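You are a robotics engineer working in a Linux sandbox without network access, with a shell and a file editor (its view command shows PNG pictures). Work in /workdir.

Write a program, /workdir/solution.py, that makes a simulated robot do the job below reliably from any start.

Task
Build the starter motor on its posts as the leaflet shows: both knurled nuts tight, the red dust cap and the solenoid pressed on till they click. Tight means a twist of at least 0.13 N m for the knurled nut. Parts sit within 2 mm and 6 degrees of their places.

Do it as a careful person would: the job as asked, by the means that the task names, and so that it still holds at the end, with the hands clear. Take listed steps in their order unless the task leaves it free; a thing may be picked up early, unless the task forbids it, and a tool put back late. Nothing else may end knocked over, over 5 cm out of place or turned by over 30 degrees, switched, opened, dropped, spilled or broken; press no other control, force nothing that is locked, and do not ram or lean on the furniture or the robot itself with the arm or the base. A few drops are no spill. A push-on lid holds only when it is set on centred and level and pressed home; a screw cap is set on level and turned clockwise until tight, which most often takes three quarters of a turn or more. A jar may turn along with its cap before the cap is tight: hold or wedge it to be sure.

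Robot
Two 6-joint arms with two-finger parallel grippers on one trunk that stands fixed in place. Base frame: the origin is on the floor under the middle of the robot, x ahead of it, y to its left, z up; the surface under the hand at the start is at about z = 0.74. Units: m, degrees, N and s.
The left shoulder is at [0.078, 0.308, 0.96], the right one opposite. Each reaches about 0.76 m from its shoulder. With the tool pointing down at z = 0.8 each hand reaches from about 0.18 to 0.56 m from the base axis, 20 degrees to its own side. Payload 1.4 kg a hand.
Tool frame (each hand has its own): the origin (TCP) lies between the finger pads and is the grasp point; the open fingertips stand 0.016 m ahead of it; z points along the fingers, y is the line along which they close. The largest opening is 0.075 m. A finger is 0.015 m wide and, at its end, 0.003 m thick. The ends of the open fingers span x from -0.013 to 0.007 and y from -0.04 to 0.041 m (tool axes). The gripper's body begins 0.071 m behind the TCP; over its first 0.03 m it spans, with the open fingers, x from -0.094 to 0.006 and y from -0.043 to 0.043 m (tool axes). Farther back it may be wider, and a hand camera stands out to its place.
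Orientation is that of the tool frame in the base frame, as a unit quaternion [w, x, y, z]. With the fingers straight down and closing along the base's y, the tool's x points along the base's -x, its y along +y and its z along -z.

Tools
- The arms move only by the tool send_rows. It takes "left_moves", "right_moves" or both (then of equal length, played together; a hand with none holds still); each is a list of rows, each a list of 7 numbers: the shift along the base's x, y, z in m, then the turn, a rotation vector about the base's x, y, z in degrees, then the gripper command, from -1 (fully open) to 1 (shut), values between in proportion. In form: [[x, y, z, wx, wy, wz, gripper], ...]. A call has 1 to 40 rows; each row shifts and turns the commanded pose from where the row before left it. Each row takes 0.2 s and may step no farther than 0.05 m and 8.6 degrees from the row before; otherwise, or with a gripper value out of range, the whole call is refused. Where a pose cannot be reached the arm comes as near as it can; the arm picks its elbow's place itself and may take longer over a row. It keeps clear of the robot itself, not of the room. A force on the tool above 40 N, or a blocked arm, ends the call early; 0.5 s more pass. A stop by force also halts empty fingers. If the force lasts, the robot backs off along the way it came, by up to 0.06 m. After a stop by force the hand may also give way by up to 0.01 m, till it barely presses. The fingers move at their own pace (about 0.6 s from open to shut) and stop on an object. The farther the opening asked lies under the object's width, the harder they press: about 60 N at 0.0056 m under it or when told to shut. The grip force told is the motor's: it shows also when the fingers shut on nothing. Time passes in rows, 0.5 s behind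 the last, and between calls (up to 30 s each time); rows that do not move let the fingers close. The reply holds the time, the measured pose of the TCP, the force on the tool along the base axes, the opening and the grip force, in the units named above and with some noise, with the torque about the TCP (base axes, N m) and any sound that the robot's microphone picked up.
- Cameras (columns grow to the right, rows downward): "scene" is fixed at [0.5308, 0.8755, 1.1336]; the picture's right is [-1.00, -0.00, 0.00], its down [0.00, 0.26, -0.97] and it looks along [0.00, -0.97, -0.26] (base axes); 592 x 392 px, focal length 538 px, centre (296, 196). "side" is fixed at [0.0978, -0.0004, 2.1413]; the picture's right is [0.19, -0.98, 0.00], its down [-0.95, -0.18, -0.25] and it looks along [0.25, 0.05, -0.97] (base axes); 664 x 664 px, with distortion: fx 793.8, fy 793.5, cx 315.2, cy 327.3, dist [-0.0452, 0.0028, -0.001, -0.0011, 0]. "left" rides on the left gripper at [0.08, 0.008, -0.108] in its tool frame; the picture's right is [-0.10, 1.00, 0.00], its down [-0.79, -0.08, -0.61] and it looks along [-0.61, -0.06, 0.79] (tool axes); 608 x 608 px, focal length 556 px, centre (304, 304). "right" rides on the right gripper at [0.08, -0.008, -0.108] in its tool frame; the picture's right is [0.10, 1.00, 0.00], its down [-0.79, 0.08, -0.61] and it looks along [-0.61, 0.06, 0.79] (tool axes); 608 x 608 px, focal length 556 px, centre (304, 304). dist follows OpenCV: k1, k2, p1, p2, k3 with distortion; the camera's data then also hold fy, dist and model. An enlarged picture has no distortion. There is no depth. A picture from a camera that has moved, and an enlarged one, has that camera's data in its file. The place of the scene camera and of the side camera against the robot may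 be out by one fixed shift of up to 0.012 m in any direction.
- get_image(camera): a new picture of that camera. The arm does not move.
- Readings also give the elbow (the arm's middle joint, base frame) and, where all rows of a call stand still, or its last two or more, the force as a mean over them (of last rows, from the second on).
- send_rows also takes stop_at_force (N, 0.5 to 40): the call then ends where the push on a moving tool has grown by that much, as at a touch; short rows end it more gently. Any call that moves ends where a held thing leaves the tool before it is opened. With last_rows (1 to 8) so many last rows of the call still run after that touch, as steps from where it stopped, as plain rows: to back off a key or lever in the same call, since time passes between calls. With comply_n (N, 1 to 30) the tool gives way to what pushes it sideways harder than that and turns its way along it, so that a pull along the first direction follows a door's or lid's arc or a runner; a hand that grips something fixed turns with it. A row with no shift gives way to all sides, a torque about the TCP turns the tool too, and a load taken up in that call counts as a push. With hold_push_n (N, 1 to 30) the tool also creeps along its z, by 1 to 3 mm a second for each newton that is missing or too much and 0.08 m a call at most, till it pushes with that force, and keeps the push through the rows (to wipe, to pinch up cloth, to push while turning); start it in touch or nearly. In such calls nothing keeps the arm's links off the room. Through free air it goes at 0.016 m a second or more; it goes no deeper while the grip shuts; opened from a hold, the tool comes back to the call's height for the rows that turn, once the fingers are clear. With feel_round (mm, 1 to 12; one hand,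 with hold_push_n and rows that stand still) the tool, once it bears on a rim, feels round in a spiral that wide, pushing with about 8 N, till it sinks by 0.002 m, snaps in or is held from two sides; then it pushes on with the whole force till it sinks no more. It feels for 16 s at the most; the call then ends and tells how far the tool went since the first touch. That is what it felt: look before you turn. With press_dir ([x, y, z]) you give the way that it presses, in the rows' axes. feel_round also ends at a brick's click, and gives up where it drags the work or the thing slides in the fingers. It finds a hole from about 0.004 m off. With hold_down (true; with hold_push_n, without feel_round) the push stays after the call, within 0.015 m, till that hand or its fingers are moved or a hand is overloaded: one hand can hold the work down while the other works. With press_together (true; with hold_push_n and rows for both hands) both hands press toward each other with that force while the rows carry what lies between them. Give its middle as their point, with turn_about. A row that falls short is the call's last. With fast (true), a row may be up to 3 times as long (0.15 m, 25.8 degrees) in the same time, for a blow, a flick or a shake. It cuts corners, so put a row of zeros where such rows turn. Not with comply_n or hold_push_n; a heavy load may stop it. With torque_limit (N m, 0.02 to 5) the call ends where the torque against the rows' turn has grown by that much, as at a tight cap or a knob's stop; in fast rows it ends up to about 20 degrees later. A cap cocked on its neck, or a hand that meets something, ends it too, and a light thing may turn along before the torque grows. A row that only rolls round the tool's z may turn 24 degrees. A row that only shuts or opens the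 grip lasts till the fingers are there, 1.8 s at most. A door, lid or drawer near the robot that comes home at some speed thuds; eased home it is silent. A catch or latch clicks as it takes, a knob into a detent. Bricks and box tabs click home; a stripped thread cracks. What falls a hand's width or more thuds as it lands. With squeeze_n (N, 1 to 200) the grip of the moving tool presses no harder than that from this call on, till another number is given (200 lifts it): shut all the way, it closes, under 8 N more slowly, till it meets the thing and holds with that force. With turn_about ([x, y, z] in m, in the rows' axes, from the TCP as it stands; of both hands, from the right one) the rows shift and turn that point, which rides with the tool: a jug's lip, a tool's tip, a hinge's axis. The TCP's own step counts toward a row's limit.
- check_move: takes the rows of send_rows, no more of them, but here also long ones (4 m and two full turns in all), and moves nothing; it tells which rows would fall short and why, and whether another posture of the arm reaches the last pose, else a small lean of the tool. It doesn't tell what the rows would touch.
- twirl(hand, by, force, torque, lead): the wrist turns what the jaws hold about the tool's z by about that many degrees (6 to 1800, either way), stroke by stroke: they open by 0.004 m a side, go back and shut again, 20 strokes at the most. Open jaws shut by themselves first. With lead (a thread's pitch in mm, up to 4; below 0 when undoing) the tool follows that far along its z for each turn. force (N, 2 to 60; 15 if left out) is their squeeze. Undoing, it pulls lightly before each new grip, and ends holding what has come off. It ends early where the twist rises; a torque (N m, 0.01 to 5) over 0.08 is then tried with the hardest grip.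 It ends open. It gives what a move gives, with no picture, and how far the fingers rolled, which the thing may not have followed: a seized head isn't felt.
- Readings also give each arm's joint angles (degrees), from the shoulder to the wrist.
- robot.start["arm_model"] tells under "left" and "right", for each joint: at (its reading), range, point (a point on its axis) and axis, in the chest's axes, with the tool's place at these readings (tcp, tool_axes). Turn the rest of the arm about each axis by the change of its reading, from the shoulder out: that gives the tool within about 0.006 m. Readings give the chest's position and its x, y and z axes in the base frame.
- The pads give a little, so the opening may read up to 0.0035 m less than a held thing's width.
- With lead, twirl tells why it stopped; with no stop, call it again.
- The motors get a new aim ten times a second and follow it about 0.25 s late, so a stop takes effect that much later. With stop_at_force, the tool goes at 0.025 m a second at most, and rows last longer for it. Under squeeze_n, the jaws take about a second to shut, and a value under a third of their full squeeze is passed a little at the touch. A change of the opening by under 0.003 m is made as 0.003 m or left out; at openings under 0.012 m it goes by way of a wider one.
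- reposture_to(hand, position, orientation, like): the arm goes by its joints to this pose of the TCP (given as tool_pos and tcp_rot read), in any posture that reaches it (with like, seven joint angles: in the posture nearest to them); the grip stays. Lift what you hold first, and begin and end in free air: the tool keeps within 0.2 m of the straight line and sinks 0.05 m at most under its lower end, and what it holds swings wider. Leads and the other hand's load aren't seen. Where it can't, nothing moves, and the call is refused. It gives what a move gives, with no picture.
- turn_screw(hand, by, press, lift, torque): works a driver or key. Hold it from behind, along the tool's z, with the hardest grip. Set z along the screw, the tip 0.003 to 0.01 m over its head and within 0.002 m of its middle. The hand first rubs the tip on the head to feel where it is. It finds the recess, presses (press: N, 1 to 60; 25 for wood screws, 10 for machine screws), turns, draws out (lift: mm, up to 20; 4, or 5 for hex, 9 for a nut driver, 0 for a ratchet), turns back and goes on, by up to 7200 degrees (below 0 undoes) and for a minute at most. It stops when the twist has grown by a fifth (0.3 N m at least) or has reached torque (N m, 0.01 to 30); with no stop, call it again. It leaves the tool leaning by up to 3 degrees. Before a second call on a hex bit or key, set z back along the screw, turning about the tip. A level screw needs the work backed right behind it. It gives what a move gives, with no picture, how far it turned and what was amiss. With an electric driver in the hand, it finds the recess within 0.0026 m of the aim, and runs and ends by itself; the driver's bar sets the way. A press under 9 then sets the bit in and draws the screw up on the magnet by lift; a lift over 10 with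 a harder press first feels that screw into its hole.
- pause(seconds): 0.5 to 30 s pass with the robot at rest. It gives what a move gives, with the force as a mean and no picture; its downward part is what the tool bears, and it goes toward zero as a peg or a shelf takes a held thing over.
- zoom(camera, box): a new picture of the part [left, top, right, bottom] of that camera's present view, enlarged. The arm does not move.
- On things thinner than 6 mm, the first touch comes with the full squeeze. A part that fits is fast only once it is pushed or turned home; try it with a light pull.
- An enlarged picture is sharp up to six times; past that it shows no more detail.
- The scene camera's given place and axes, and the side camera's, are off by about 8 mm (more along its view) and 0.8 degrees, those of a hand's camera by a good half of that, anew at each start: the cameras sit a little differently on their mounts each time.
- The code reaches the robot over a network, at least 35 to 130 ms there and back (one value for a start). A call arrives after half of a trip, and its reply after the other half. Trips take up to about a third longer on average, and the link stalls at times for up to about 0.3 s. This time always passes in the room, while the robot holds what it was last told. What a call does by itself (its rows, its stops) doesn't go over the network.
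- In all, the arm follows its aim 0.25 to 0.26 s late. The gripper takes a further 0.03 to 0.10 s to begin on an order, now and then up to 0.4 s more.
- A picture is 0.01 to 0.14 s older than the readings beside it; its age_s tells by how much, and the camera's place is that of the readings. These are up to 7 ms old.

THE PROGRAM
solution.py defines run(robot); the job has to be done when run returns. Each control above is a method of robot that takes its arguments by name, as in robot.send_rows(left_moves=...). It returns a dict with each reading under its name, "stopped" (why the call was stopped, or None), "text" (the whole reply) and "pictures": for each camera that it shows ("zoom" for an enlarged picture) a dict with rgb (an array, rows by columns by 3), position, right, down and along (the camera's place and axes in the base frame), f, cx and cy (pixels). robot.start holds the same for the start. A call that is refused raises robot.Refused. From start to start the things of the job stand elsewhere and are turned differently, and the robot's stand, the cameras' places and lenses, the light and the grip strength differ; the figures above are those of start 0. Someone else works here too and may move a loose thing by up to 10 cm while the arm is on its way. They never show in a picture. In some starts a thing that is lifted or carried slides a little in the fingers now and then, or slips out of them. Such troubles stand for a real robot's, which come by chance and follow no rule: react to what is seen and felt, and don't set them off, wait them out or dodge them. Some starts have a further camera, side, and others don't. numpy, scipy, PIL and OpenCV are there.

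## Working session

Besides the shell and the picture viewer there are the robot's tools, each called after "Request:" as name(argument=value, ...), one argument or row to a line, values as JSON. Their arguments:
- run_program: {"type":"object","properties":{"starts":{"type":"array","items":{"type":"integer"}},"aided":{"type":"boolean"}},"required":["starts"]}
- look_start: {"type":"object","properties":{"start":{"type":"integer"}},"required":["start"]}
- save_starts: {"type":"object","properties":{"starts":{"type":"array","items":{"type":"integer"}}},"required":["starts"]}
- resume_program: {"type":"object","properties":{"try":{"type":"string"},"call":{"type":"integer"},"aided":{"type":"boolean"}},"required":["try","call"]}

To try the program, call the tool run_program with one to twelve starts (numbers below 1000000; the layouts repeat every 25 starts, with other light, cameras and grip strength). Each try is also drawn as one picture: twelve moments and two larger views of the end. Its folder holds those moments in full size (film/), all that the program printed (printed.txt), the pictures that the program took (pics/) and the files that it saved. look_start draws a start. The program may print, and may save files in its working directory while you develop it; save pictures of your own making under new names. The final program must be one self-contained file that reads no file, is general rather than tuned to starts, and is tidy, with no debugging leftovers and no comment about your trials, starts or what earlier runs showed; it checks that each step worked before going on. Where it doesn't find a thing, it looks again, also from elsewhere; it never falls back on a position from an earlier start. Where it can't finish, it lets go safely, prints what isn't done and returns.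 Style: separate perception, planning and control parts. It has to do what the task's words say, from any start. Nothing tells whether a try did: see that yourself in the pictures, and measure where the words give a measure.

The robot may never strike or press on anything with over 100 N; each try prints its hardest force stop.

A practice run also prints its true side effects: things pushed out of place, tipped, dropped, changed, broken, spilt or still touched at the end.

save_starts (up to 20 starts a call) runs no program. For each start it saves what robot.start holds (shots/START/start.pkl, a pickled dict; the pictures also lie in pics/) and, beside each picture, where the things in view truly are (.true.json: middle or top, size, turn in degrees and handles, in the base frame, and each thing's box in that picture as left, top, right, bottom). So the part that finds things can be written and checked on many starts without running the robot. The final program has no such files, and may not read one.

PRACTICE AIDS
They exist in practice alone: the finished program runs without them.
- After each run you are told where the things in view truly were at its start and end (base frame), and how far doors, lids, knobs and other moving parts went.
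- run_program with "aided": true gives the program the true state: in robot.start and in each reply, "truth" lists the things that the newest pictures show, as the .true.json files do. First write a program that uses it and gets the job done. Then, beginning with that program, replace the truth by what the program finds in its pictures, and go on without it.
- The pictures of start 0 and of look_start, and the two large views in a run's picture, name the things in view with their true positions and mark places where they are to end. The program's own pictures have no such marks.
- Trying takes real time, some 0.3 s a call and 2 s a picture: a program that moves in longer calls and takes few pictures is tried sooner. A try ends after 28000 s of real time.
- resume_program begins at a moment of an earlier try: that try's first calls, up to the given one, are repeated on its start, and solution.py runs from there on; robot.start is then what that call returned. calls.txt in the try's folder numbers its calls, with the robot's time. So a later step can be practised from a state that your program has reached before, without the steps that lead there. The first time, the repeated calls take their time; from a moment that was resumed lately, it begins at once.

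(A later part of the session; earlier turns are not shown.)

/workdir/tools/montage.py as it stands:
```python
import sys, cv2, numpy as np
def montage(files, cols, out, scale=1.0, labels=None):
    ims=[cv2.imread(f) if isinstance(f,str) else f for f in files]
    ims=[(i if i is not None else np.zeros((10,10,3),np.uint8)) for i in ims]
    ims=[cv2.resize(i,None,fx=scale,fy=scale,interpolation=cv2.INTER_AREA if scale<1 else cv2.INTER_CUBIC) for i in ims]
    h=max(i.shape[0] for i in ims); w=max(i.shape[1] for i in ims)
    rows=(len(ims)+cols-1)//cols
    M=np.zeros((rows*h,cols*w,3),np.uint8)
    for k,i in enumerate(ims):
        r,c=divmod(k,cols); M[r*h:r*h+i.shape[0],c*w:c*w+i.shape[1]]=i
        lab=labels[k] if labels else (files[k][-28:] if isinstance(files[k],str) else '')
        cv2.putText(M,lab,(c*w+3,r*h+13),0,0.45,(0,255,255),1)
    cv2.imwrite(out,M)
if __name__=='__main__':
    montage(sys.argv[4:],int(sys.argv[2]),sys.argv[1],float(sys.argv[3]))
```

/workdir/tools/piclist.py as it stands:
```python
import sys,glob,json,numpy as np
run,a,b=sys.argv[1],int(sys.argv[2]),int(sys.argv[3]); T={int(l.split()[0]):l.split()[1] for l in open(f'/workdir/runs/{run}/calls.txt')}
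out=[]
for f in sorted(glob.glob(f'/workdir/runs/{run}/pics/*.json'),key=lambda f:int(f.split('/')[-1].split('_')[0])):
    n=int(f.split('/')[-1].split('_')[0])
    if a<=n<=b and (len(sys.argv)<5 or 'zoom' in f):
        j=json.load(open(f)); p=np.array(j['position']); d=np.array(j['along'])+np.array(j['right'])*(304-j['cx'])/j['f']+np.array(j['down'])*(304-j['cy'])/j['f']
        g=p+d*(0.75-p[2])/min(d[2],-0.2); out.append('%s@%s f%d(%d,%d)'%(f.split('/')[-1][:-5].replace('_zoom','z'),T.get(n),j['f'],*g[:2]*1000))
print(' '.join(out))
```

```bash
cd /workdir && cat src/i_routes.py; grep -n "def doubt" -A22 src/g_world.py
```

```text
from h_grasps import *

REGRIP_COST, FIRM_GRIP_COST = 2.5, 1.5
# A part that is lighter than this turns in closing fingers, and is held by whatever of it comes between them.
LIGHT_GRAMS = 20
PATH_MARGIN, ARM_MARGIN = 22 * MM, 22 * MM
STROKE_STEP, NUT_OPENING, NUT_GRIP_LOW, NUT_HEADROOM = 5, 30 * MM, 164 * MM, 35 * MM
# With the elbow straighter than this, an arm does not keep to a fine path.
LEAST_ELBOW = 44


def resting_pose(kind, spot, tilt, azimuth, up=-EX):
    """A part on a spot of the ground, its axis tilted toward a heading, with one of its own sides turned up."""
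    R = turn(EZ, azimuth) @ turn(EY, tilt) @ turn(EZ, 180 - yaw_of(up))
    T = pose(R, spot - R @ kind.shape.middle)
    return shifted(T, EZ * (spot[2] - apply(T, kind.shape.skin)[:, 2].min()))


def come_to_rest(world, kind, T):
    """The pose that a part takes when it is let go on the board, and tips over its lowest point."""
    skin, axis = apply(T, kind.shape.skin), T[:3, 2]
    now = angle_between(axis, EZ)
    tilt = 0 if kind.stands and now < 78 else min((kind.lying_tilt, 180), key=lambda tilt: abs(tilt - now))
    T = turned_about(T, aligning(axis, turn(EZ, yaw_of(axis)) @ turn(EY, tilt)[:, 2]), skin[skin[:, 2].argmin()])
    return shifted(T, EZ * (world.board_top - apply(T, kind.shape.skin)[:, 2].min()))


def staging_spots(world, thing, shunned):
    """Spots on the board, clear of all and of some more bodies: one near each shoulder and one between them."""
    cells = np.stack(np.meshgrid(np.arange(-0.15, 0.15, 0.015), np.arange(-0.27, 0.28, 0.015)), -1).reshape(-1, 2)
    spots = np.c_[world.board + cells @ world.bench[:2, :2].T, np.full(len(cells), world.board_top)]
    size = thing.kind.shape.radius
    spots = spots[world.on_board(spots, -size - 8 * MM)]
    room = np.full(len(spots), 0.09)
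    for shape, T in world.bodies(without=thing) + list(shunned):
        centres = apply(T, shape.patches()[0][:, 0])
        room = np.minimum(room, np.linalg.norm(spots[:, None, :2] - centres[:, :2], axis=2).min(1) - size - 6 * MM)
    spots, room = spots[room > 10 * MM], room[room > 10 * MM]
    reaches = [np.linalg.norm(spots[:, :2] - SHOULDER[:2] * [1, SIDE[hand]], axis=1) for hand in HANDS]
    wants = [np.abs(reaches[0] - 0.3), np.abs(reaches[1] - 0.3), np.maximum(*reaches)]
    return [spots[k] for k in {int(np.argmin(want - 1.5 * room)) for want in wants if len(spots)}]


def falls(kind, up):
    """The ways to let go of a part, which has a direction up, so that it falls upright: the tilt that it is let go at,
    the side of it that is up then, and its height over the board."""
    if kind in (PLANET, NUT, CAP):
        return [(30, -EX, 0)]
    if kind in (FORK, COVER, BRUSH_PLATE, BRACKET) and up[2] < -0.45:
        return [(70, EX, 15 * MM)]
    return [(40, kind.side_toward(up), 0)] * (kind is FORK)


def staging_poses(here, lying, shunned=()):
    """Poses to set a part down in, each with the pose in which it comes to rest."""
    kind, poses = here.setting.thing.kind, []
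    for spot in staging_spots(here.setting.world, here.setting.thing, shunned):
        if kind.stands:
            poses += [[resting_pose(kind, spot, 0, a)] * 2 for a in range(0, kind.period or 1, 30)]
        if kind.lying_tilt and lying:
            poses += [[resting_pose(kind, spot, kind.lying_tilt, a, kind.side_toward(here.up))] * 2 for a in range(0, 360, 45)]
        if isinstance(here, Site) and here.T[2, 2] < -0.6 and not kind.flips:
            poses += [[resting_pose(kind, spot, 180, 0)] * 2]
        for tilt, side, height in falls(kind, here.up) * lying:
            poses += [[resting_pose(kind, spot + EZ * height, tilt, a + yaw_of(side) - 180, side), resting_pose(kind, spot, 0, a % (kind.period or 1))]
                      for a in range(0, 360, 30 if kind.period else 45)]
    return poses


# A carry in one grip, from a source to a target. It leads on from the site where the part then rests.
Leg = namedtuple("Leg", "source target end")


def best_route(legs, starts, goals):
    """The first transfer of the cheapest chain of legs from one of some sites to one of some others, and its cost."""
    costs, settled = {leg: transfer_costs(leg.source, leg.target).min() for leg in legs}, {}
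    while True:
        routes, live = {start: (0.0, []) for start in starts}, [leg for leg in legs if np.isfinite(costs[leg])]
        for leg in live * 4:
            so_far, route = routes.get(leg.source, (np.inf, None))
            if so_far + REGRIP_COST + costs[leg] < routes.get(leg.end, (np.inf,))[0]:
                routes[leg.end] = so_far + REGRIP_COST + costs[leg], route + [leg]
        cost, route = min((routes[goal] for goal in goals if goal in routes), key=lambda found: found[0], default=(np.inf, None))
        if route is None or all(leg in settled for leg in route):
            return route and settled[route[0]], cost
        leg = next(leg for leg in route if leg not in settled)
        settled[leg] = best_transfer(leg.source, leg.target)
        costs[leg] = settled[leg].cost if settled[leg] else np.inf
        for other in live:
            if other not in settled and {other.source, other.target} & {leg.source, leg.target}:
                costs[other] = transfer_costs(other.source, other.target).min()


def legs_from(source, targets):
    """Legs from a source to some pairs of a site and the site that it leads on from, with the source's own grips."""
    return [Leg(source, site if site.grips is source.grips else Site(site.setting, site.T, site.step, source.grips), end)
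            for site, end in targets if site is not source]


def next_transfer(here, step, direct=True):
    """The next move of a part toward its seat, straight there or to a spot where it can be gripped better, and the
    cost of the whole route."""
    setting, held = here.setting, isinstance(here, InHand)
    world, thing = setting.world, setting.thing
    there = Site(setting, world.leaning(step, world.seat(step)), step)
    legs = legs_from(here, [(there, there)] * direct)
    transfer, cost = best_route(legs, [here], [there])
    if cost < (5 if held else 3) * REGRIP_COST:
        return transfer, cost
    stages = []
    for T, rest in staging_poses(here, bool(held or here.T[2, 2] < 0.6 or not thing.kind.stands)):
        site = Site(setting, T)
        stages.append((site, next((end for _, end in stages if np.allclose(end.T, rest)), site)))
    legs += legs_from(here, stages)
    for end in dict.fromkeys(end for _, end in stages):
        legs += legs_from(end, [(there, there)] + stages * bool(end.T[2, 2] < 0.9))
    transfer, cost = best_route(legs, [here], [there])
    grips = not held and (transfer is None or transfer.take.cost > 2.5) and spare_grips(here)
    if grips:
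        anyhow = Site(setting, thing.T, grips=Grips(thing.kind, grips), tight=here.tight)
        transfer, cost = best_route(legs + legs_from(anyhow, [(there, there)] + stages), [here, anyhow], [there])
    return transfer, cost


def way_down(here, shunned=()):
    """The cheapest way to set a part down anywhere on the board: upright, else lying, else aslant or from a little height."""
    world, thing = here.setting.world, here.setting.thing
    options = [[T for T, rest in staging_poses(here, lying, shunned) if T is rest] for lying in (False, True)]
    if thing.kind.grams < 100:
        places = list(itertools.product(staging_spots(world, thing, shunned), range(0, 360, 45)))
        options += [[resting_pose(thing.kind, spot, tilt, a, here.up) for spot, a in places] for tilt in (20, 35)]
    if isinstance(here, InHand):
        options += [[shifted(T, EZ * drop * MM) for T in options[1]] for drop in (7, 15)]
    for poses in options:
        sites = [Site(here.setting, T, grips=here.grips) for T in poses]
        transfer = best_route([Leg(here, site, site) for site in sites], [here], sites)[0]
        if transfer:
            return transfer
    return None


def rough_move(site, worst=np.inf):
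    """The move that takes a part to the open board in any grip up to a cost, even one that closes askew or only pinches it."""
    def move(grips):
        grips = [grip for grip in grips if grip.cost < worst]
        return way_down(Site(site.setting, site.T, grips=Grips(kind, grips), tight=site.tight)) if grips else None

    kind = site.thing.kind
    most = np.interp(kind.grams, (LIGHT_GRAMS, 300), (45, 15))
    return move(spare_grips(site, np.linspace(-most, most, 13))) or move(pinches(site) if kind.grams < LIGHT_GRAMS else [])


def clearing_move(world, thing, planner, tight=False):
    """The move that takes a neighbour out of the way of a part for whose site a planner finds no move as things lie."""
    def distance(rival):
        return np.linalg.norm((rival.middle - thing.middle)[:2]) + 0.1 * (not rival.kind.stands)

    rest = copy.copy(world)
    for rival in sorted((rival for rival in world.loose if rival is not thing and distance(rival) < 0.3), key=distance):
        rest.loose = [some for some in rest.loose if some is not rival]
        transfer = planner(Site(Setting(rest, thing), thing.T, tight=tight))
        if transfer:
            tools = transfer.source.tools(transfer.take.index), transfer.target.tools(transfer.give.index)
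            shunned = [body for tool in tools for body in gripper_bodies(tool, FULL_OPENING) + [(CAMERA_BODY, tool)]]
            move = way_down(Site(Setting(world, rival), rival.T), shunned + [(thing.kind.shape, transfer.target.T), rival.body])
            if move:
                return move
            rest.loose.append(rival)
    return None


def awkward_move(world, thing, step):
    """The first move for a part that has no plain way to its seat. The surer means are tried first."""
    def plain_move(site):
        return next_transfer(site, step)[0]

    def firm_move(site):
        return rough_move(site, FIRM_GRIP_COST)

    roomy, tight = (Site(Setting(world, thing), thing.T, tight=tight) for tight in (False, True))
    return (clearing_move(world, thing, plain_move) or firm_move(roomy) or clearing_move(world, thing, firm_move)
            or rough_move(roomy) or plain_move(tight) or rough_move(tight)
            or clearing_move(world, thing, rough_move) or clearing_move(world, thing, rough_move, tight=True))


def joint_steps(hand, a, b, reach, degrees):
    """Joint angles from a (left out) to b, in steps that move the tool by no more than reach and degrees."""
    count = 1
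    while True:
        joints = np.linspace(a, b, count + 1)
        tools = [arm_chain(hand, q)[0] for q in joints]
        worst = max(max(d / reach, angle / degrees) for d, angle in map(gap, tools, tools[1:]))
        if worst <= 1:
            return joints[1:], tools[1:]
        count = max(count + 1, int(count * worst))


class Traveller:
    """An arm as the path planner sees it: its opening, what it holds, and the balls that cover the other arm."""

    def __init__(self, world, hand, width, load, other):
        self.world, self.hand, self.width, self.load, self.other = world, hand, width, load, other
        self.obstacles = world.obstacles()

    def room(self, tools):
        room = np.minimum(self.obstacles.clearance(tools, self.width, self.width, self.load, PATH_MARGIN),
                          ground_clearance(self.world, tools, self.width))
        room = np.min([room, trunk_gap(self.hand, tools) + 10 * MM, self.obstacles.wrist_clearance(self.hand, tools)], 0)
        if self.load:
            points = transformed(tools @ self.load[1], self.load[0].skin[::15])
            room = np.minimum(room, (points[..., 2] - self.world.ground(points, 10 * MM)).min(1))
        return room

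    def arm_gap(self, q):
        balls = arm_balls(self.hand, q)
        if self.load:
            middle = apply(arm_chain(self.hand, q)[0] @ self.load[1], self.load[0].middle)
            balls = np.vstack([balls[0], middle]), np.r_[balls[1], self.load[0].radius]
        return ball_gap(balls, self.other)

    def margin_of(self, corners):
        """The share of the wanted distance that a path keeps; less is wanted toward ends that are tight themselves."""
        steps = [joint_steps(self.hand, a, b, 0.018, 6) for a, b in zip(corners, corners[1:])]
        joints = np.vstack([corners[:1]] + [joints for joints, _ in steps])
        tools = np.array([arm_chain(self.hand, corners[0])[0]] + [tool for _, tools in steps for tool in tools])
        way = np.r_[0, np.cumsum(np.linalg.norm(np.diff(tools[:, :3, 3], axis=0), axis=1))]

        def kept(values, margin):
            eased = np.minimum(values[0] + 0.15 * way, values[-1] + 0.15 * (way[-1] - way)) - 3 * MM
            return np.where(values < eased, values / margin, 1).min()

        share = kept(self.room(tools), PATH_MARGIN)
        return min(share, kept(np.array([self.arm_gap(q) for q in joints]), ARM_MARGIN)) if share > 0.3 else share

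    def lifted(self, q, by):
        """The joints with the hand higher up: straight up where the arm reaches, else swung up from the shoulder."""
        above, margin = solve_joints(self.hand, raised(arm_chain(self.hand, q)[0], EZ * by))
        return above[0] if margin[0] > 4 else np.maximum(q - np.eye(6)[1] * by / (7 * MM), JOINT_LOW + 4)

    def path(self, start, goal):
        """Corners of a clear path in the joints, without the start, and the pace for it; None if none is found."""
        heights = (0, 0.04, 0.08, 0.13, 0.19, 0.26)
        options = []
        for up, down, swing in itertools.product(heights, heights, (0, 15, 35)):
            corners = [start] + [self.lifted(start, up)] * (up > 0) + [self.lifted(goal, down)] * (down > 0) + [goal]
            if swing:
                k = 1 + (up > 0)
                middle = (corners[k - 1] + corners[k]) / 2 + np.array([0, -1, 0.4, 0, 0, 0]) * swing
                corners.insert(k, np.clip(middle, JOINT_LOW + 4, JOINT_HIGH - 4))
            options.append(np.array(corners))
        options.sort(key=lambda corners: np.abs(np.diff(corners, axis=0) * [1, 1.3, 1, 0.7, 0.7, 0.7]).max(1).sum())
        best, most = None, 0.35
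        for corners in options:
            share = self.margin_of(corners)
            if share > 0.99:
                return corners[1:], 1.0
            if share > most + 0.05:
                best, most = (corners[1:], 0.5), share
        return best


def stroke_options(obstacles, axis, hand, tilt):
    """Tool poses all round a nut's axis, counterclockwise and twice over, and their costs for a hand."""
    R = leaning_tool(0, tilt)
    tool = pose(R, -R @ [-1.5, 0, 12] * MM)
    tool = raised(tool, EZ * (NUT_GRIP_LOW - apply(tool, gripper_points(np.array([18 * MM]))[0])[:, 2].min()))
    tools = raised(spins(np.arange(0, 720, STROKE_STEP)) @ tool, axis)
    costs, joints = reach_cost(hand, tools), solve_joints(hand, tools)[0]
    usable = (costs < 2.5) & (joints[:, 2] > LEAST_ELBOW) & (obstacles.wrist_clearance(hand, tools) > 5 * MM)
    usable[usable] = obstacles.clearance(tools[usable], 18 * MM, NUT_OPENING, enough=3 * MM) > 1.5 * MM
    usable[1:] &= np.abs(np.diff(joints, axis=0)).max(1) < 4 * STROKE_STEP
    return tools, np.where(usable, costs, np.inf)


def best_stroke(world, axis, nut):
    """The hand and the clockwise tool poses of the best stroke round a nut's axis, and the pose to come in at."""
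    options, obstacles = [], world.obstacles(without=nut)
    for hand, tilt in itertools.product(HANDS, range(0, 51, 10)):
        tools, costs = stroke_options(obstacles, axis, hand, tilt)
        headroom, failures = np.minimum(solve_joints(hand, raised(tools, EZ * NUT_HEADROOM))[1], 15), world.failures_near(hand, tools)
        for first in np.flatnonzero(np.isfinite(costs[:len(costs) // 2])):
            count = np.r_[np.isfinite(costs[first:first + 220 // STROKE_STEP + 1]), False].argmin()
            rows = np.arange(first, first + count)[::-1]
            if count * STROKE_STEP > 40 and headroom[rows].max() > 5:
                merit = count * STROKE_STEP - 1.2 * tilt - 30 * costs[rows].mean() - 35 * failures[rows].max()
                options.append((merit, hand, tools[rows], headroom[rows].argmax()))
    return max(options, key=lambda option: option[0])[1:] if options else None


# A push on the side of a planet: the hand's pose with one fingertip a little behind the planet, the direction of
# the push, and the hand's straight way from there into free air.
Nudge = namedtuple("Nudge", "cost hand tool opening ahead way")
NUDGE_SLACK = 1.7 * MM


def nudge_options(world, planet, sense, count=4000):
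    """Pushes on a planet that turn the carrier in a sense, from among many that are drawn at random. They lack their way."""
    rng, top = np.random.default_rng(0), apply(world.bench @ planet.T, EZ * PLANET.height)
    outward = unit((top - world.bench[:3, 3]) * [1, 1, 0])
    ahead, openings, sides = sense * cross(EZ, outward), rng.choice([45, 60, 72], count) * MM, rng.choice([-1, 1], count)
    skew, tilt, out, dip = rng.uniform((-40, 25, -7 * MM, 3.2 * MM), (40, 60, 2 * MM, 5 * MM), (count, 4)).T
    tools = np.array([pose(leaning_tool(*angles)) for angles in zip(yaw_of(outward) + skew, tilt * rng.choice([-1, 1], count))])
    tips = top + np.outer(out, outward) - 12 * MM * ahead + np.outer(5.4 * MM * np.sin(np.radians(tilt)) - dip, EZ)
    tools[:, :3, 3] = tips - tools[:, :3, 2] * 16 * MM - tools[:, :3, 1] * (sides * (openings / 2 + 1.35 * MM))[:, None]
    own, rest = Obstacles([(PLANET.shape, world.bench @ planet.T)]), world.obstacles(without=planet)

    def room(obstacles, shift):
        return obstacles.clearance(raised(tools, shift * MM), openings, openings, enough=4 * MM)

    for _ in range(2):
        tools = raised(tools, np.outer(room(own, 0) - NUDGE_SLACK, ahead))
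    fitting = (np.abs(room(own, 0) - NUDGE_SLACK) < 0.3 * MM) & (room(rest, 0) > MM)
    tools, openings = tools[fitting], openings[fitting]
    if fitting.any():
        spare = np.minimum(room(rest, 0), room(rest, 4 * ahead))
        gain = NUDGE_SLACK - np.max([room(own, ahead + miss) for miss in (EZ, 0.7 * outward, -0.7 * outward)], 0)
        for hand in HANDS:
            costs = reach_cost(hand, tools) + 2 * world.failures_near(hand, tools) + 2 * MM / np.maximum(spare, 1e-4) - 1.5 * gain / MM
            usable = (spare > 0.8 * MM) & (gain > 0.35 * MM) & (costs < 8) & (solve_joints(hand, tools)[0][:, 2] > LEAST_ELBOW)
            for k in np.flatnonzero(usable & (rest.wrist_clearance(hand, tools) > 5 * MM)):
                yield Nudge(costs[k], hand, tools[k], openings[k], ahead, None)


def best_nudge(world, sense):
    options = [nudge for thing in world.built if thing.kind is PLANET for nudge in nudge_options(world, thing, sense)]
    obstacles = [world.obstacles()]
    for nudge in sorted(options, key=lambda nudge: nudge.cost)[:60]:
        way = way_out(nudge.hand, nudge.tool, nudge.opening, obstacles)[1]
        if way is not None:
            return nudge._replace(way=way)
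    return None


def looking_tools(mount, distances):
    """Tool poses that put the origin in the free part of the hand camera's picture, and the lines of sight."""
    sight = mount[:3, :3] @ unit([0, -0.22, 1])
    tools, lines = [], []
    for elevation, azimuth in itertools.product((20, 30, 40, 50, 60, 70, 80), range(-180, 180, 15)):
        line = heading(azimuth) * math.cos(math.radians(elevation)) - EZ * math.sin(math.radians(elevation))
        R = frame_from(line, -heading(azimuth)) @ frame_from(sight, EX).T
        for roll, distance in itertools.product(range(-100, 101, 20), distances):
            rolled = turn(line, roll) @ R
            tools.append(pose(rolled, -line * distance - rolled @ mount[:3, 3]))
            lines.append(line * distance)
    return np.array(tools), np.array(lines)


def best_viewpoint(traveller, choices, points, occluders, preference, start):
    """Joints from which a hand's camera sees some points well. preference gives a cost to each line of sight."""
    tools, lines = choices
    target = points.mean(0)
    tools = raised(tools, target)
    joints = solve_joints(traveller.hand, tools)[0]
    costs = reach_cost(traveller.hand, tools) + preference(lines) + np.abs(joints - start).max(1) / 250
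    best, best_cost = None, np.inf
    order = np.argsort(costs)[:np.isfinite(costs).sum()]
    for batch in np.array_split(order, len(order) // 40 + 1):
        if not len(batch) or costs[batch[0]] > best_cost:
            break
        for k in batch[traveller.room(tools[batch]) >= PATH_MARGIN]:
            if costs[k] < best_cost and traveller.arm_gap(joints[k]) > ARM_MARGIN + 10 * MM:
                eye = target - lines[k]
                cost = costs[k] + 3 * hidden(eye, points, [*occluders, *trunk_before(traveller.hand, eye)]).mean()
                if cost < best_cost:
                    best, best_cost = joints[k], cost
    return best
57:    def doubt(self, thing):
58-        """Forgets a loose part. It takes a clear sight to find it in the same place again."""
59-        self.loose.remove(thing)
60-        self.doubted.append(thing)
61-
62-    def is_doubted(self, thing):
63-        return any(some.kind is thing.kind and np.linalg.norm(some.middle - thing.middle) < 20 * MM for some in self.doubted)
64-
65-    def failures_near(self, hand, tools):
66-        """How often a hand has failed at a pose much like each of some poses."""
67-        count = np.zeros(len(tools))
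68-        for failed in (tool for side, tool in self.failed_tools if side == hand):
69-            alike = np.einsum("nij,ij->n", tools[:, :3, :3], failed[:3, :3]) > 2.8
70-            count += alike & (np.linalg.norm(tools[:, :3, 3] - failed[:3, 3], axis=1) < 0.025)
71-        return count
72-
73-    def slide_board(self, bench):
74-        """Moves the board, with all that stands on it, so that the bench comes to a new pose."""
75-        change = bench @ inv(self.bench)
76-        for thing in self.loose:
77-            if self.on_board(thing.middle):
78-                thing.T = change @ thing.T
79-        self.bench = bench
```

```bash
cd /workdir && P=runs/061_start130/pics && python3 tools/montage.py scratch/m130.png 4 0.62 $P/1139_zoom.png $P/1148_right.png $P/1156_right.png $P/1160_zoom.png $P/1162_zoom.png $P/1170_zoom.png $P/1172_zoom.png $P/1201_zoom.png $P/1210_zoom.png $P/1213_zoom.png $P/1238_zoom.png $P/1309_zoom.png; python3 tools/piclist.py 061_start130 0 110
```

```text
000_left@None f556(494,403) 000_scene@None f507(435,183) 000_side@None f725(422,75) 000_right@None f556(480,-161) 004_left@11.9 f556(634,-42) 007_left@14.9 f556(392,-96) 009_left@21.9 f556(557,-168) 013_right@29.3 f556(636,17) 016_right@32.5 f556(379,71) 018_right@35.6 f556(538,137) 021_right@42.0 f556(393,-266) 023_right@46.4 f556(203,55) 027_left@56.1 f556(431,290) 030_left@60.1 f556(436,-79) 032_left@64.6 f556(674,123) 036_right@70.2 f556(649,-134) 039_right@76.7 f556(377,-388) 041_right@79.8 f556(360,77) 044_right@115.9 f556(208,-68) 046_right@119.1 f556(646,-272) 050_left@124.5 f556(538,248) 053_left@132.9 f556(274,227) 055_left@137.5 f556(665,290) 058_left@141.4 f556(341,-52) 060_left@163.3 f556(455,328) 063_left@165.8 f556(341,-57) 065z@168.1 f2225(613,-8) 069z@182.9 f1466(252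,-41) 072z@192.2 f2225(603,-18) 074z@192.4 f1450(236,-50) 079z@196.7 f1048(663,-111) 092_right@218.1 f556(410,271) 093z@221.8 f1315(492,-33) 097_right@228.6 f556(407,242) 098z@229.8 f1316(493,-33) 101_right@233.7 f556(410,244) 102z@234.7 f1317(493,-33) 108_right@247.5 f556(406,270) 109z@247.6 f1318(491,-32)
```

View /workdir/scratch/m130.png

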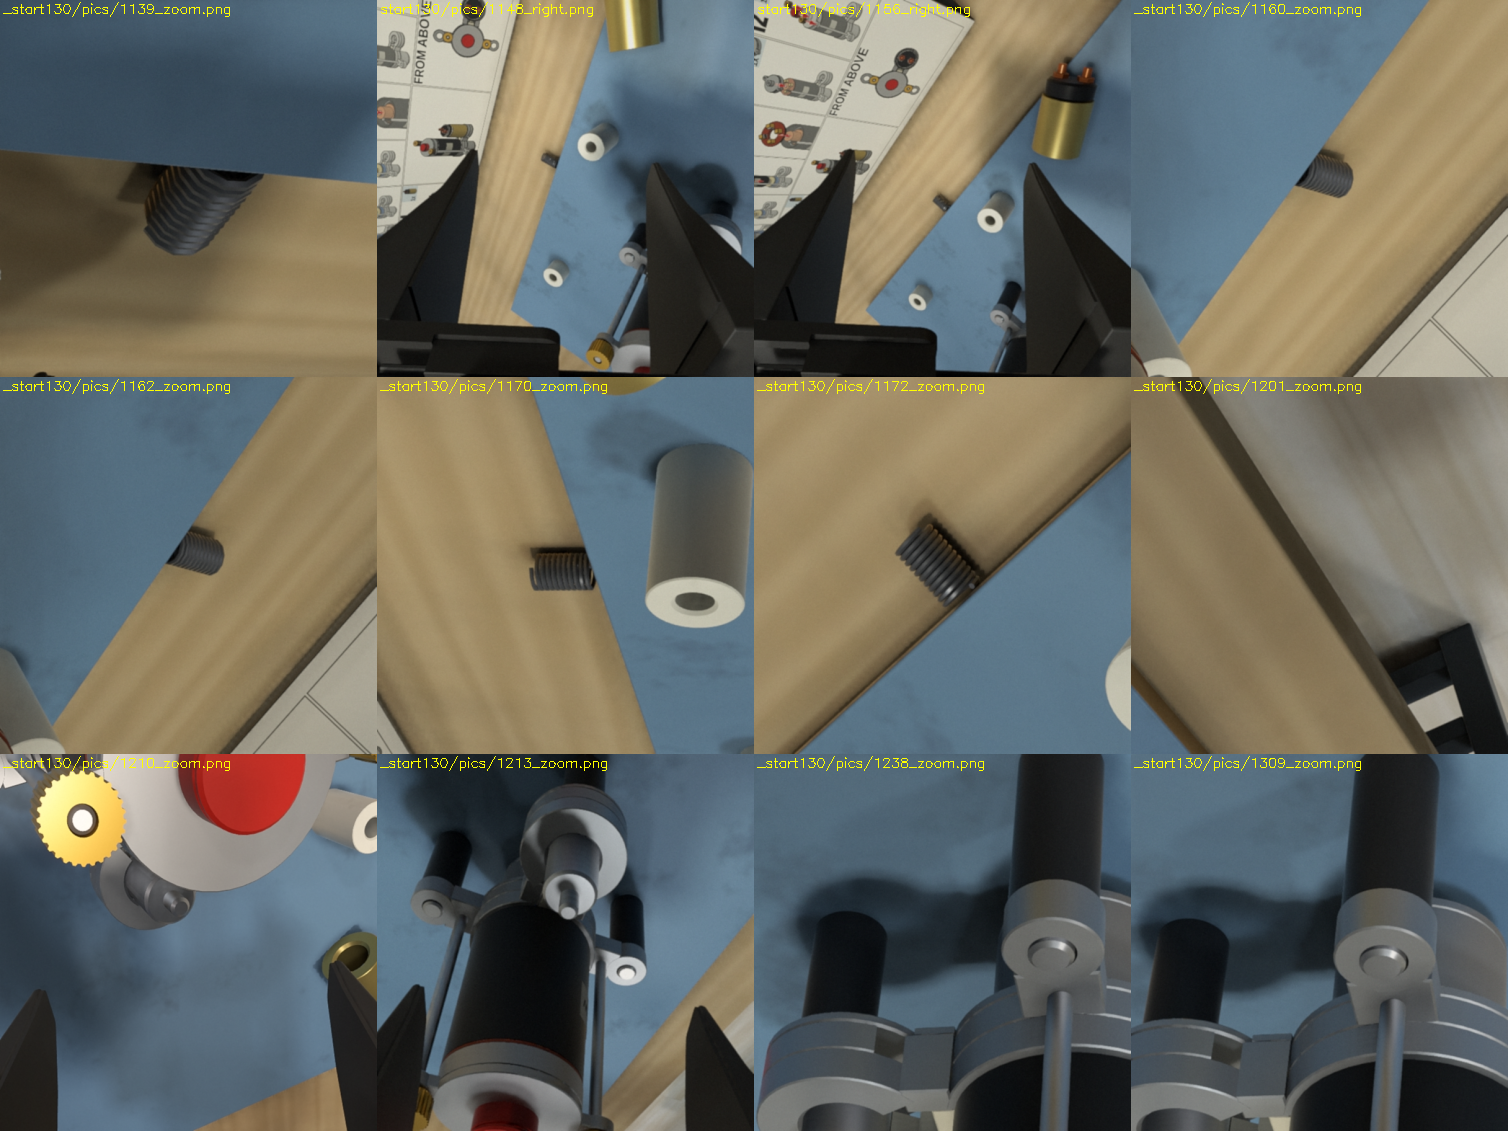

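```bash
cd /workdir && cat scratch/t_sp.py | head -40; cat src/ee_colours.py; grep -n "SPRING" src/*.py | cut -c1-220
```

```text
from t_route import *
import glob
for f in sorted(glob.glob('/workdir/runs/*start[2479][38]/s16.pkl')):
    if int(f.split('start')[1].split('/')[0])%25!=23: continue
    job=restore(f); devnote.HOOK[0]=lambda *a,**k:None; w=job.world; st=STEPS[16]
    th=next(t for t in w.loose if t.kind is SPRING); print(f,th.middle/MM,th.T[:3,2],th.score,w.bench[:3,3]/MM,(w.board[0]-BOARD_HALF[0])/MM,[(t.kind.name,(t.middle/MM).round()) for t in w.loose])
    t0=time.time(); tr,c=next_transfer(Site(Setting(w,th),th.T),st); print(tr and (tr.hand,tr.cost,tr.take.cost,tr.source.grips is grips_of(SPRING),tr.source.tools(tr.take.index)[:3,2]),time.time()-t0)
    if tr is None:
        t0=time.time(); tr=awkward_move(w,th,st); print('  awkward',tr and (tr.hand,tr.cost,tr.source.tools(tr.take.index)[:3,2],tr.target.step),time.time()-t0)
from e_fitting import *

# For each paint its tint (log red and log blue against green), how far that spreads, and the range of its log
# brightness, all as a camera shows them once its balance has been set by the board.
PAINTS = {"board": (-0.165, 0.2, 0.04, -0.6, 0.35), "wood": (0.167, -0.2, 0.04, -0.6, 0.4),
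          "white": (0.04, 0.02, 0.07, -0.25, 1), "steel": (0.035, 0.05, 0.1, -0.6, 1), "dark": (0.02, 0.07, 0.13, -1.7, 0),
          "black": (0, 0.1, 0.13, -3, -0.9), "brass": (0.15, -0.44, 0.11, -1.1, 1), "gold": (0.27, -0.68, 0.16, -1.2, 1),
          "copper": (0.6, -0.43, 0.17, -1.5, 1), "brown": (0.75, -0.28, 0.13, -1.3, 1), "blue": (-0.46, 0.62, 0.15, -1.6, 1),
          "red": (1.15, 0, 0.25, -1.7, 1)}
SHRINK, GLARE = 2, math.log(247 + 12)


def log_colours(view):
    """The logs of red, green and blue in the shrunk picture."""
    image = cv2.resize(view.rgb, None, fx=1 / SHRINK, fy=1 / SHRINK, interpolation=cv2.INTER_AREA)
    return np.log(image.astype(np.float32) + 12).transpose(2, 0, 1)


def likeness(colours, balance, paint):
    """How much some log colours are like a paint, from 0 to 1. A channel in glare may be brighter than it shows."""
    red, blue, spread, darkest, brightest = PAINTS[paint]
    tint = np.float32([red + balance[0], 0, blue + balance[1]])
    levels, glaring = colours - tint[:, None, None], colours > GLARE
    r, g, b = np.where(glaring & ~glaring.all(0), levels.max(0), levels)
    light = (r + g + b + tint.sum()) / 3 - balance[2]
    return np.exp(-0.5 * (((r - g) ** 2 + (b - g) ** 2) / spread ** 2 + ((light - light.clip(darkest, brightest)) / 0.15) ** 2))


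def paint_map(view, paint):
    """How surely each pixel of the shrunk picture shows a paint rather than the ground or something else."""
    if paint not in view.paint_maps:
        colours = log_colours(view)
        mine = likeness(colours, view.balance, paint)
        ground = sum(likeness(colours, view.balance, name) for name in ("board", "wood") if name != paint)
        view.paint_maps[paint] = (mine / (mine + 3 * ground + 0.08) * 255).astype(np.uint8)
    return view.paint_maps[paint]


def open_map(view, bodies):
    """Which pixels of the shrunk picture are not taken up by some bodies."""
    mask = np.full(tuple(view.size[::-1] // SHRINK), 255, np.uint8)
    for shape, T in [*bodies, *view.hands]:
        for points in shape.hulls():
            points = apply(T, points)
            points = points[(points - view.eye) @ view.camera[:3, 2] > 0.01]
            if len(points) > 2:
                cv2.fillConvexPoly(mask, cv2.convexHull((view.project(points) / SHRINK).clip(-9000, 9000).astype(np.int32)), 0)
    return cv2.erode(mask, np.ones((3, 3), np.uint8))


def look_up(image, view, points):
    """The values (0 to 1) of a shrunk map at some points; 0 outside the picture."""
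    pixels = (view.project(points.reshape(-1, 3)) / SHRINK).clip(-1, view.size // SHRINK).astype(int) + 1
    return np.pad(image, 1)[pixels[:, 1], pixels[:, 0]].reshape(points.shape[:-1]) / 255


def balance_of(views, bench):
    """The colour cast and brightness of a camera, from the tint that some of its views give the board."""
    shares = np.array(list(itertools.product(np.linspace(-0.9, 0.9, 30), repeat=2)))
    points, colours = apply(bench, BOARD_MIDDLE + shares * BOARD_HALF @ np.eye(2, 3)), []
    for view in views:
        shown = look_up(open_map(view, [(HOUSING, bench)]), view, points) > 0.5
        columns, rows = (view.project(points[shown]) / SHRINK).astype(int).T
        colours.append(log_colours(view)[:, rows, columns])
    r, g, _ = colours = np.hstack(colours)
    plain = (colours < GLARE).all(0) & (np.abs(r - g - np.median(r - g)) < 0.06)
    tint = np.median((colours[::2] - g)[:, plain | (plain.sum() < 30)], 1)
    return np.float32([*tint - PAINTS["board"][:2], np.median(colours.mean(0))])


def paints_seen(kind, T, views, occluders):
    """For each paint of a part at a pose: how surely the views show it at points where they should.

    Steel walls are left out, since they only mirror the ground."""
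    shape, seen = kind.shape, {}
    for view in views:
        eye = apply(inv(T), view.eye)
        depth, solid = shape.cast(eye, shape.bulk())
        met = np.isfinite(depth)
        local = eye + (shape.bulk()[met] - eye) * depth[met, None]
        paints = np.array(shape.paints)[solid[met]]
        if kind is FRAME:
            paints[LABEL.covers(local)] = "white"
        points = apply(T, local)
        shown = view.shows(view.project(points)) & ~hidden(view.eye, points, [*occluders, *view.hands])
        shown &= (paints != "steel") | (shape.distance(local + T[2, :3] * MM) > 0.4 * MM)
        for paint in set(paints[shown].tolist()):
            seen.setdefault(paint, []).extend(look_up(paint_map(view, paint), view, points[shown & (paints == paint)]))
    return list(seen.values())


def paint_share(kind, T, views, occluders):
    """How much of what the views would show of a part at a pose has that part's paints."""
    return np.mean(sum(paints_seen(kind, T, views, occluders), []) or 0.0)


def least_paint_share(kind, T, views, occluders):
    """The same for that one of its main paints which shows the least."""
    seen = paints_seen(kind, T, views, occluders)
    return min((np.mean(values) for values in seen if len(values) > 0.3 * max(map(len, seen))), default=0.0)


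def light_at(view, points, occluders):
    """The logarithm of how bright a view shows some points, and whether it shows them at all."""
    pixels = view.project(points)
    shown = view.shows(pixels)
    shown[shown] = ~hidden(view.eye, points[shown], [*occluders, *view.hands])
    columns, rows = pixels.clip(0, view.size - 1).astype(int).transpose(2, 0, 1)
    return np.log(view.rgb[rows, columns].mean(2) + 12), shown


def gap_turn(fit, views, occluders):
    """The least turn that brings the four gaps between a fitted field frame's pole shoes to where some views clearly
    show them, if they do."""
    turns = np.arange(0, 360, 1.5)
    ends, votes = np.array([[heading(a) * 24.9 + EZ * z for z in (13.5, 66.5)] for a in turns]) * MM, 0
    for view, T in zip(views, fit.seen_at):
        light, shown = light_at(view, apply(T, ends), [(FRAME.shape, T), *occluders])
        dips = np.min([(np.roll(light, by, 0) - light) * np.roll(shown, by, 0) * shown for by in (-5, 5)], 0)
        votes = votes + np.clip(3 * dips - 0.5, 0, 1).reshape(4, -1, 2).sum((0, 2))
    votes = np.mean([np.roll(votes, by) for by in range(-2, 3)], 0)
    best = votes.argmax()
    return wrap(turns[best], 90) if votes[best] > 1 + 2 * np.roll(votes, -best)[7:-6].max() else None


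def label_turn(fit, views, occluders):
    """The turn that brings the label of a fitted field frame to where some views show it, whether the frame has to go
    end for end as well, and whether the views leave no doubt of that turn."""
    turns, heights = np.arange(-180, 180, 3), np.arange(19.5, 61) * MM
    normals = np.array([heading(LABEL.middle + a) for a in turns])
    votes = np.zeros((len(turns), len(heights)))
    for view, T in zip(views, fit.seen_at):
        points = apply(T, normals[:, None] * LABEL.r + np.outer(heights, EZ))
        facing = ((view.eye - points) * (normals @ T[:3, :3].T)[:, None]).sum(2) / np.linalg.norm(view.eye - points, axis=2)
        light, shown = light_at(view, points, occluders)
        shown &= facing > 0.15
        plain = shown & (np.abs(heights - FRAME.height / 2) > 14 * MM)
        light -= (light * plain).sum(1, keepdims=True) / np.maximum(plain.sum(1, keepdims=True), 1)
        votes += np.clip(4 * light - 1, -1, 1) * shown * facing * (plain.sum(1, keepdims=True) > 2)
    band = (heights > LABEL.z0) & (heights < LABEL.z1)
    windows = np.abs(wrap(turns[:, None] - turns)) < LABEL.half
    ways = [windows @ votes[:, rows].mean(1) - 0.01 * np.abs(turns) for rows in (band, band[::-1])]
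    likelier = int(fit.T[2, 2] < -0.7)
    flip = 1 - likelier if ways[1 - likelier].max() > 1.1 * max(ways[likelier].max(), 0) + 0.3 else likelier
    merits = ways[flip]
    best = turns[merits.argmax()]
    return best, flip, merits.max() > max(merits[np.abs(wrap(turns - best)) > 10].max() + 0.5, 0.5)
src/d_parts.py:138:SPRING = Kind("return spring", [Tube(6.05, 0, 20.6, "dark", 5.05, rough=0.3)], [Hold(12.6, 0, 20.6)], 5, flips=True, squeeze=15)
src/d_parts.py:145:KINDS = (PINION, FORK, RING, CARRIER, PLANET, COVER, ARMATURE, FRAME, BRUSH_PLATE, BRACKET, CAP, NUT, PLUNGER, SPRING,
src/d_parts.py:170:         Step(SPRING, (0, SEAT, 88.7, 0), [Gate(99.7, 0, 1.9, True)], 4, PLUNGER),
src/g_world.py:6:LOOSELY_SEATED = (PINION, FORK, CARRIER, PLANET, ARMATURE, PLUNGER, SPRING)
src/h_grasps.py:45:    if kind in (NUT, SPRING):
src/h_grasps.py:326:    if kind not in (NUT, PLANET, CAP, SPRING, PINION) or abs(site.T[2, 2]) > 0.5:
src/l_survey.py:7:         [NUT, PLANET, SPRING])
```

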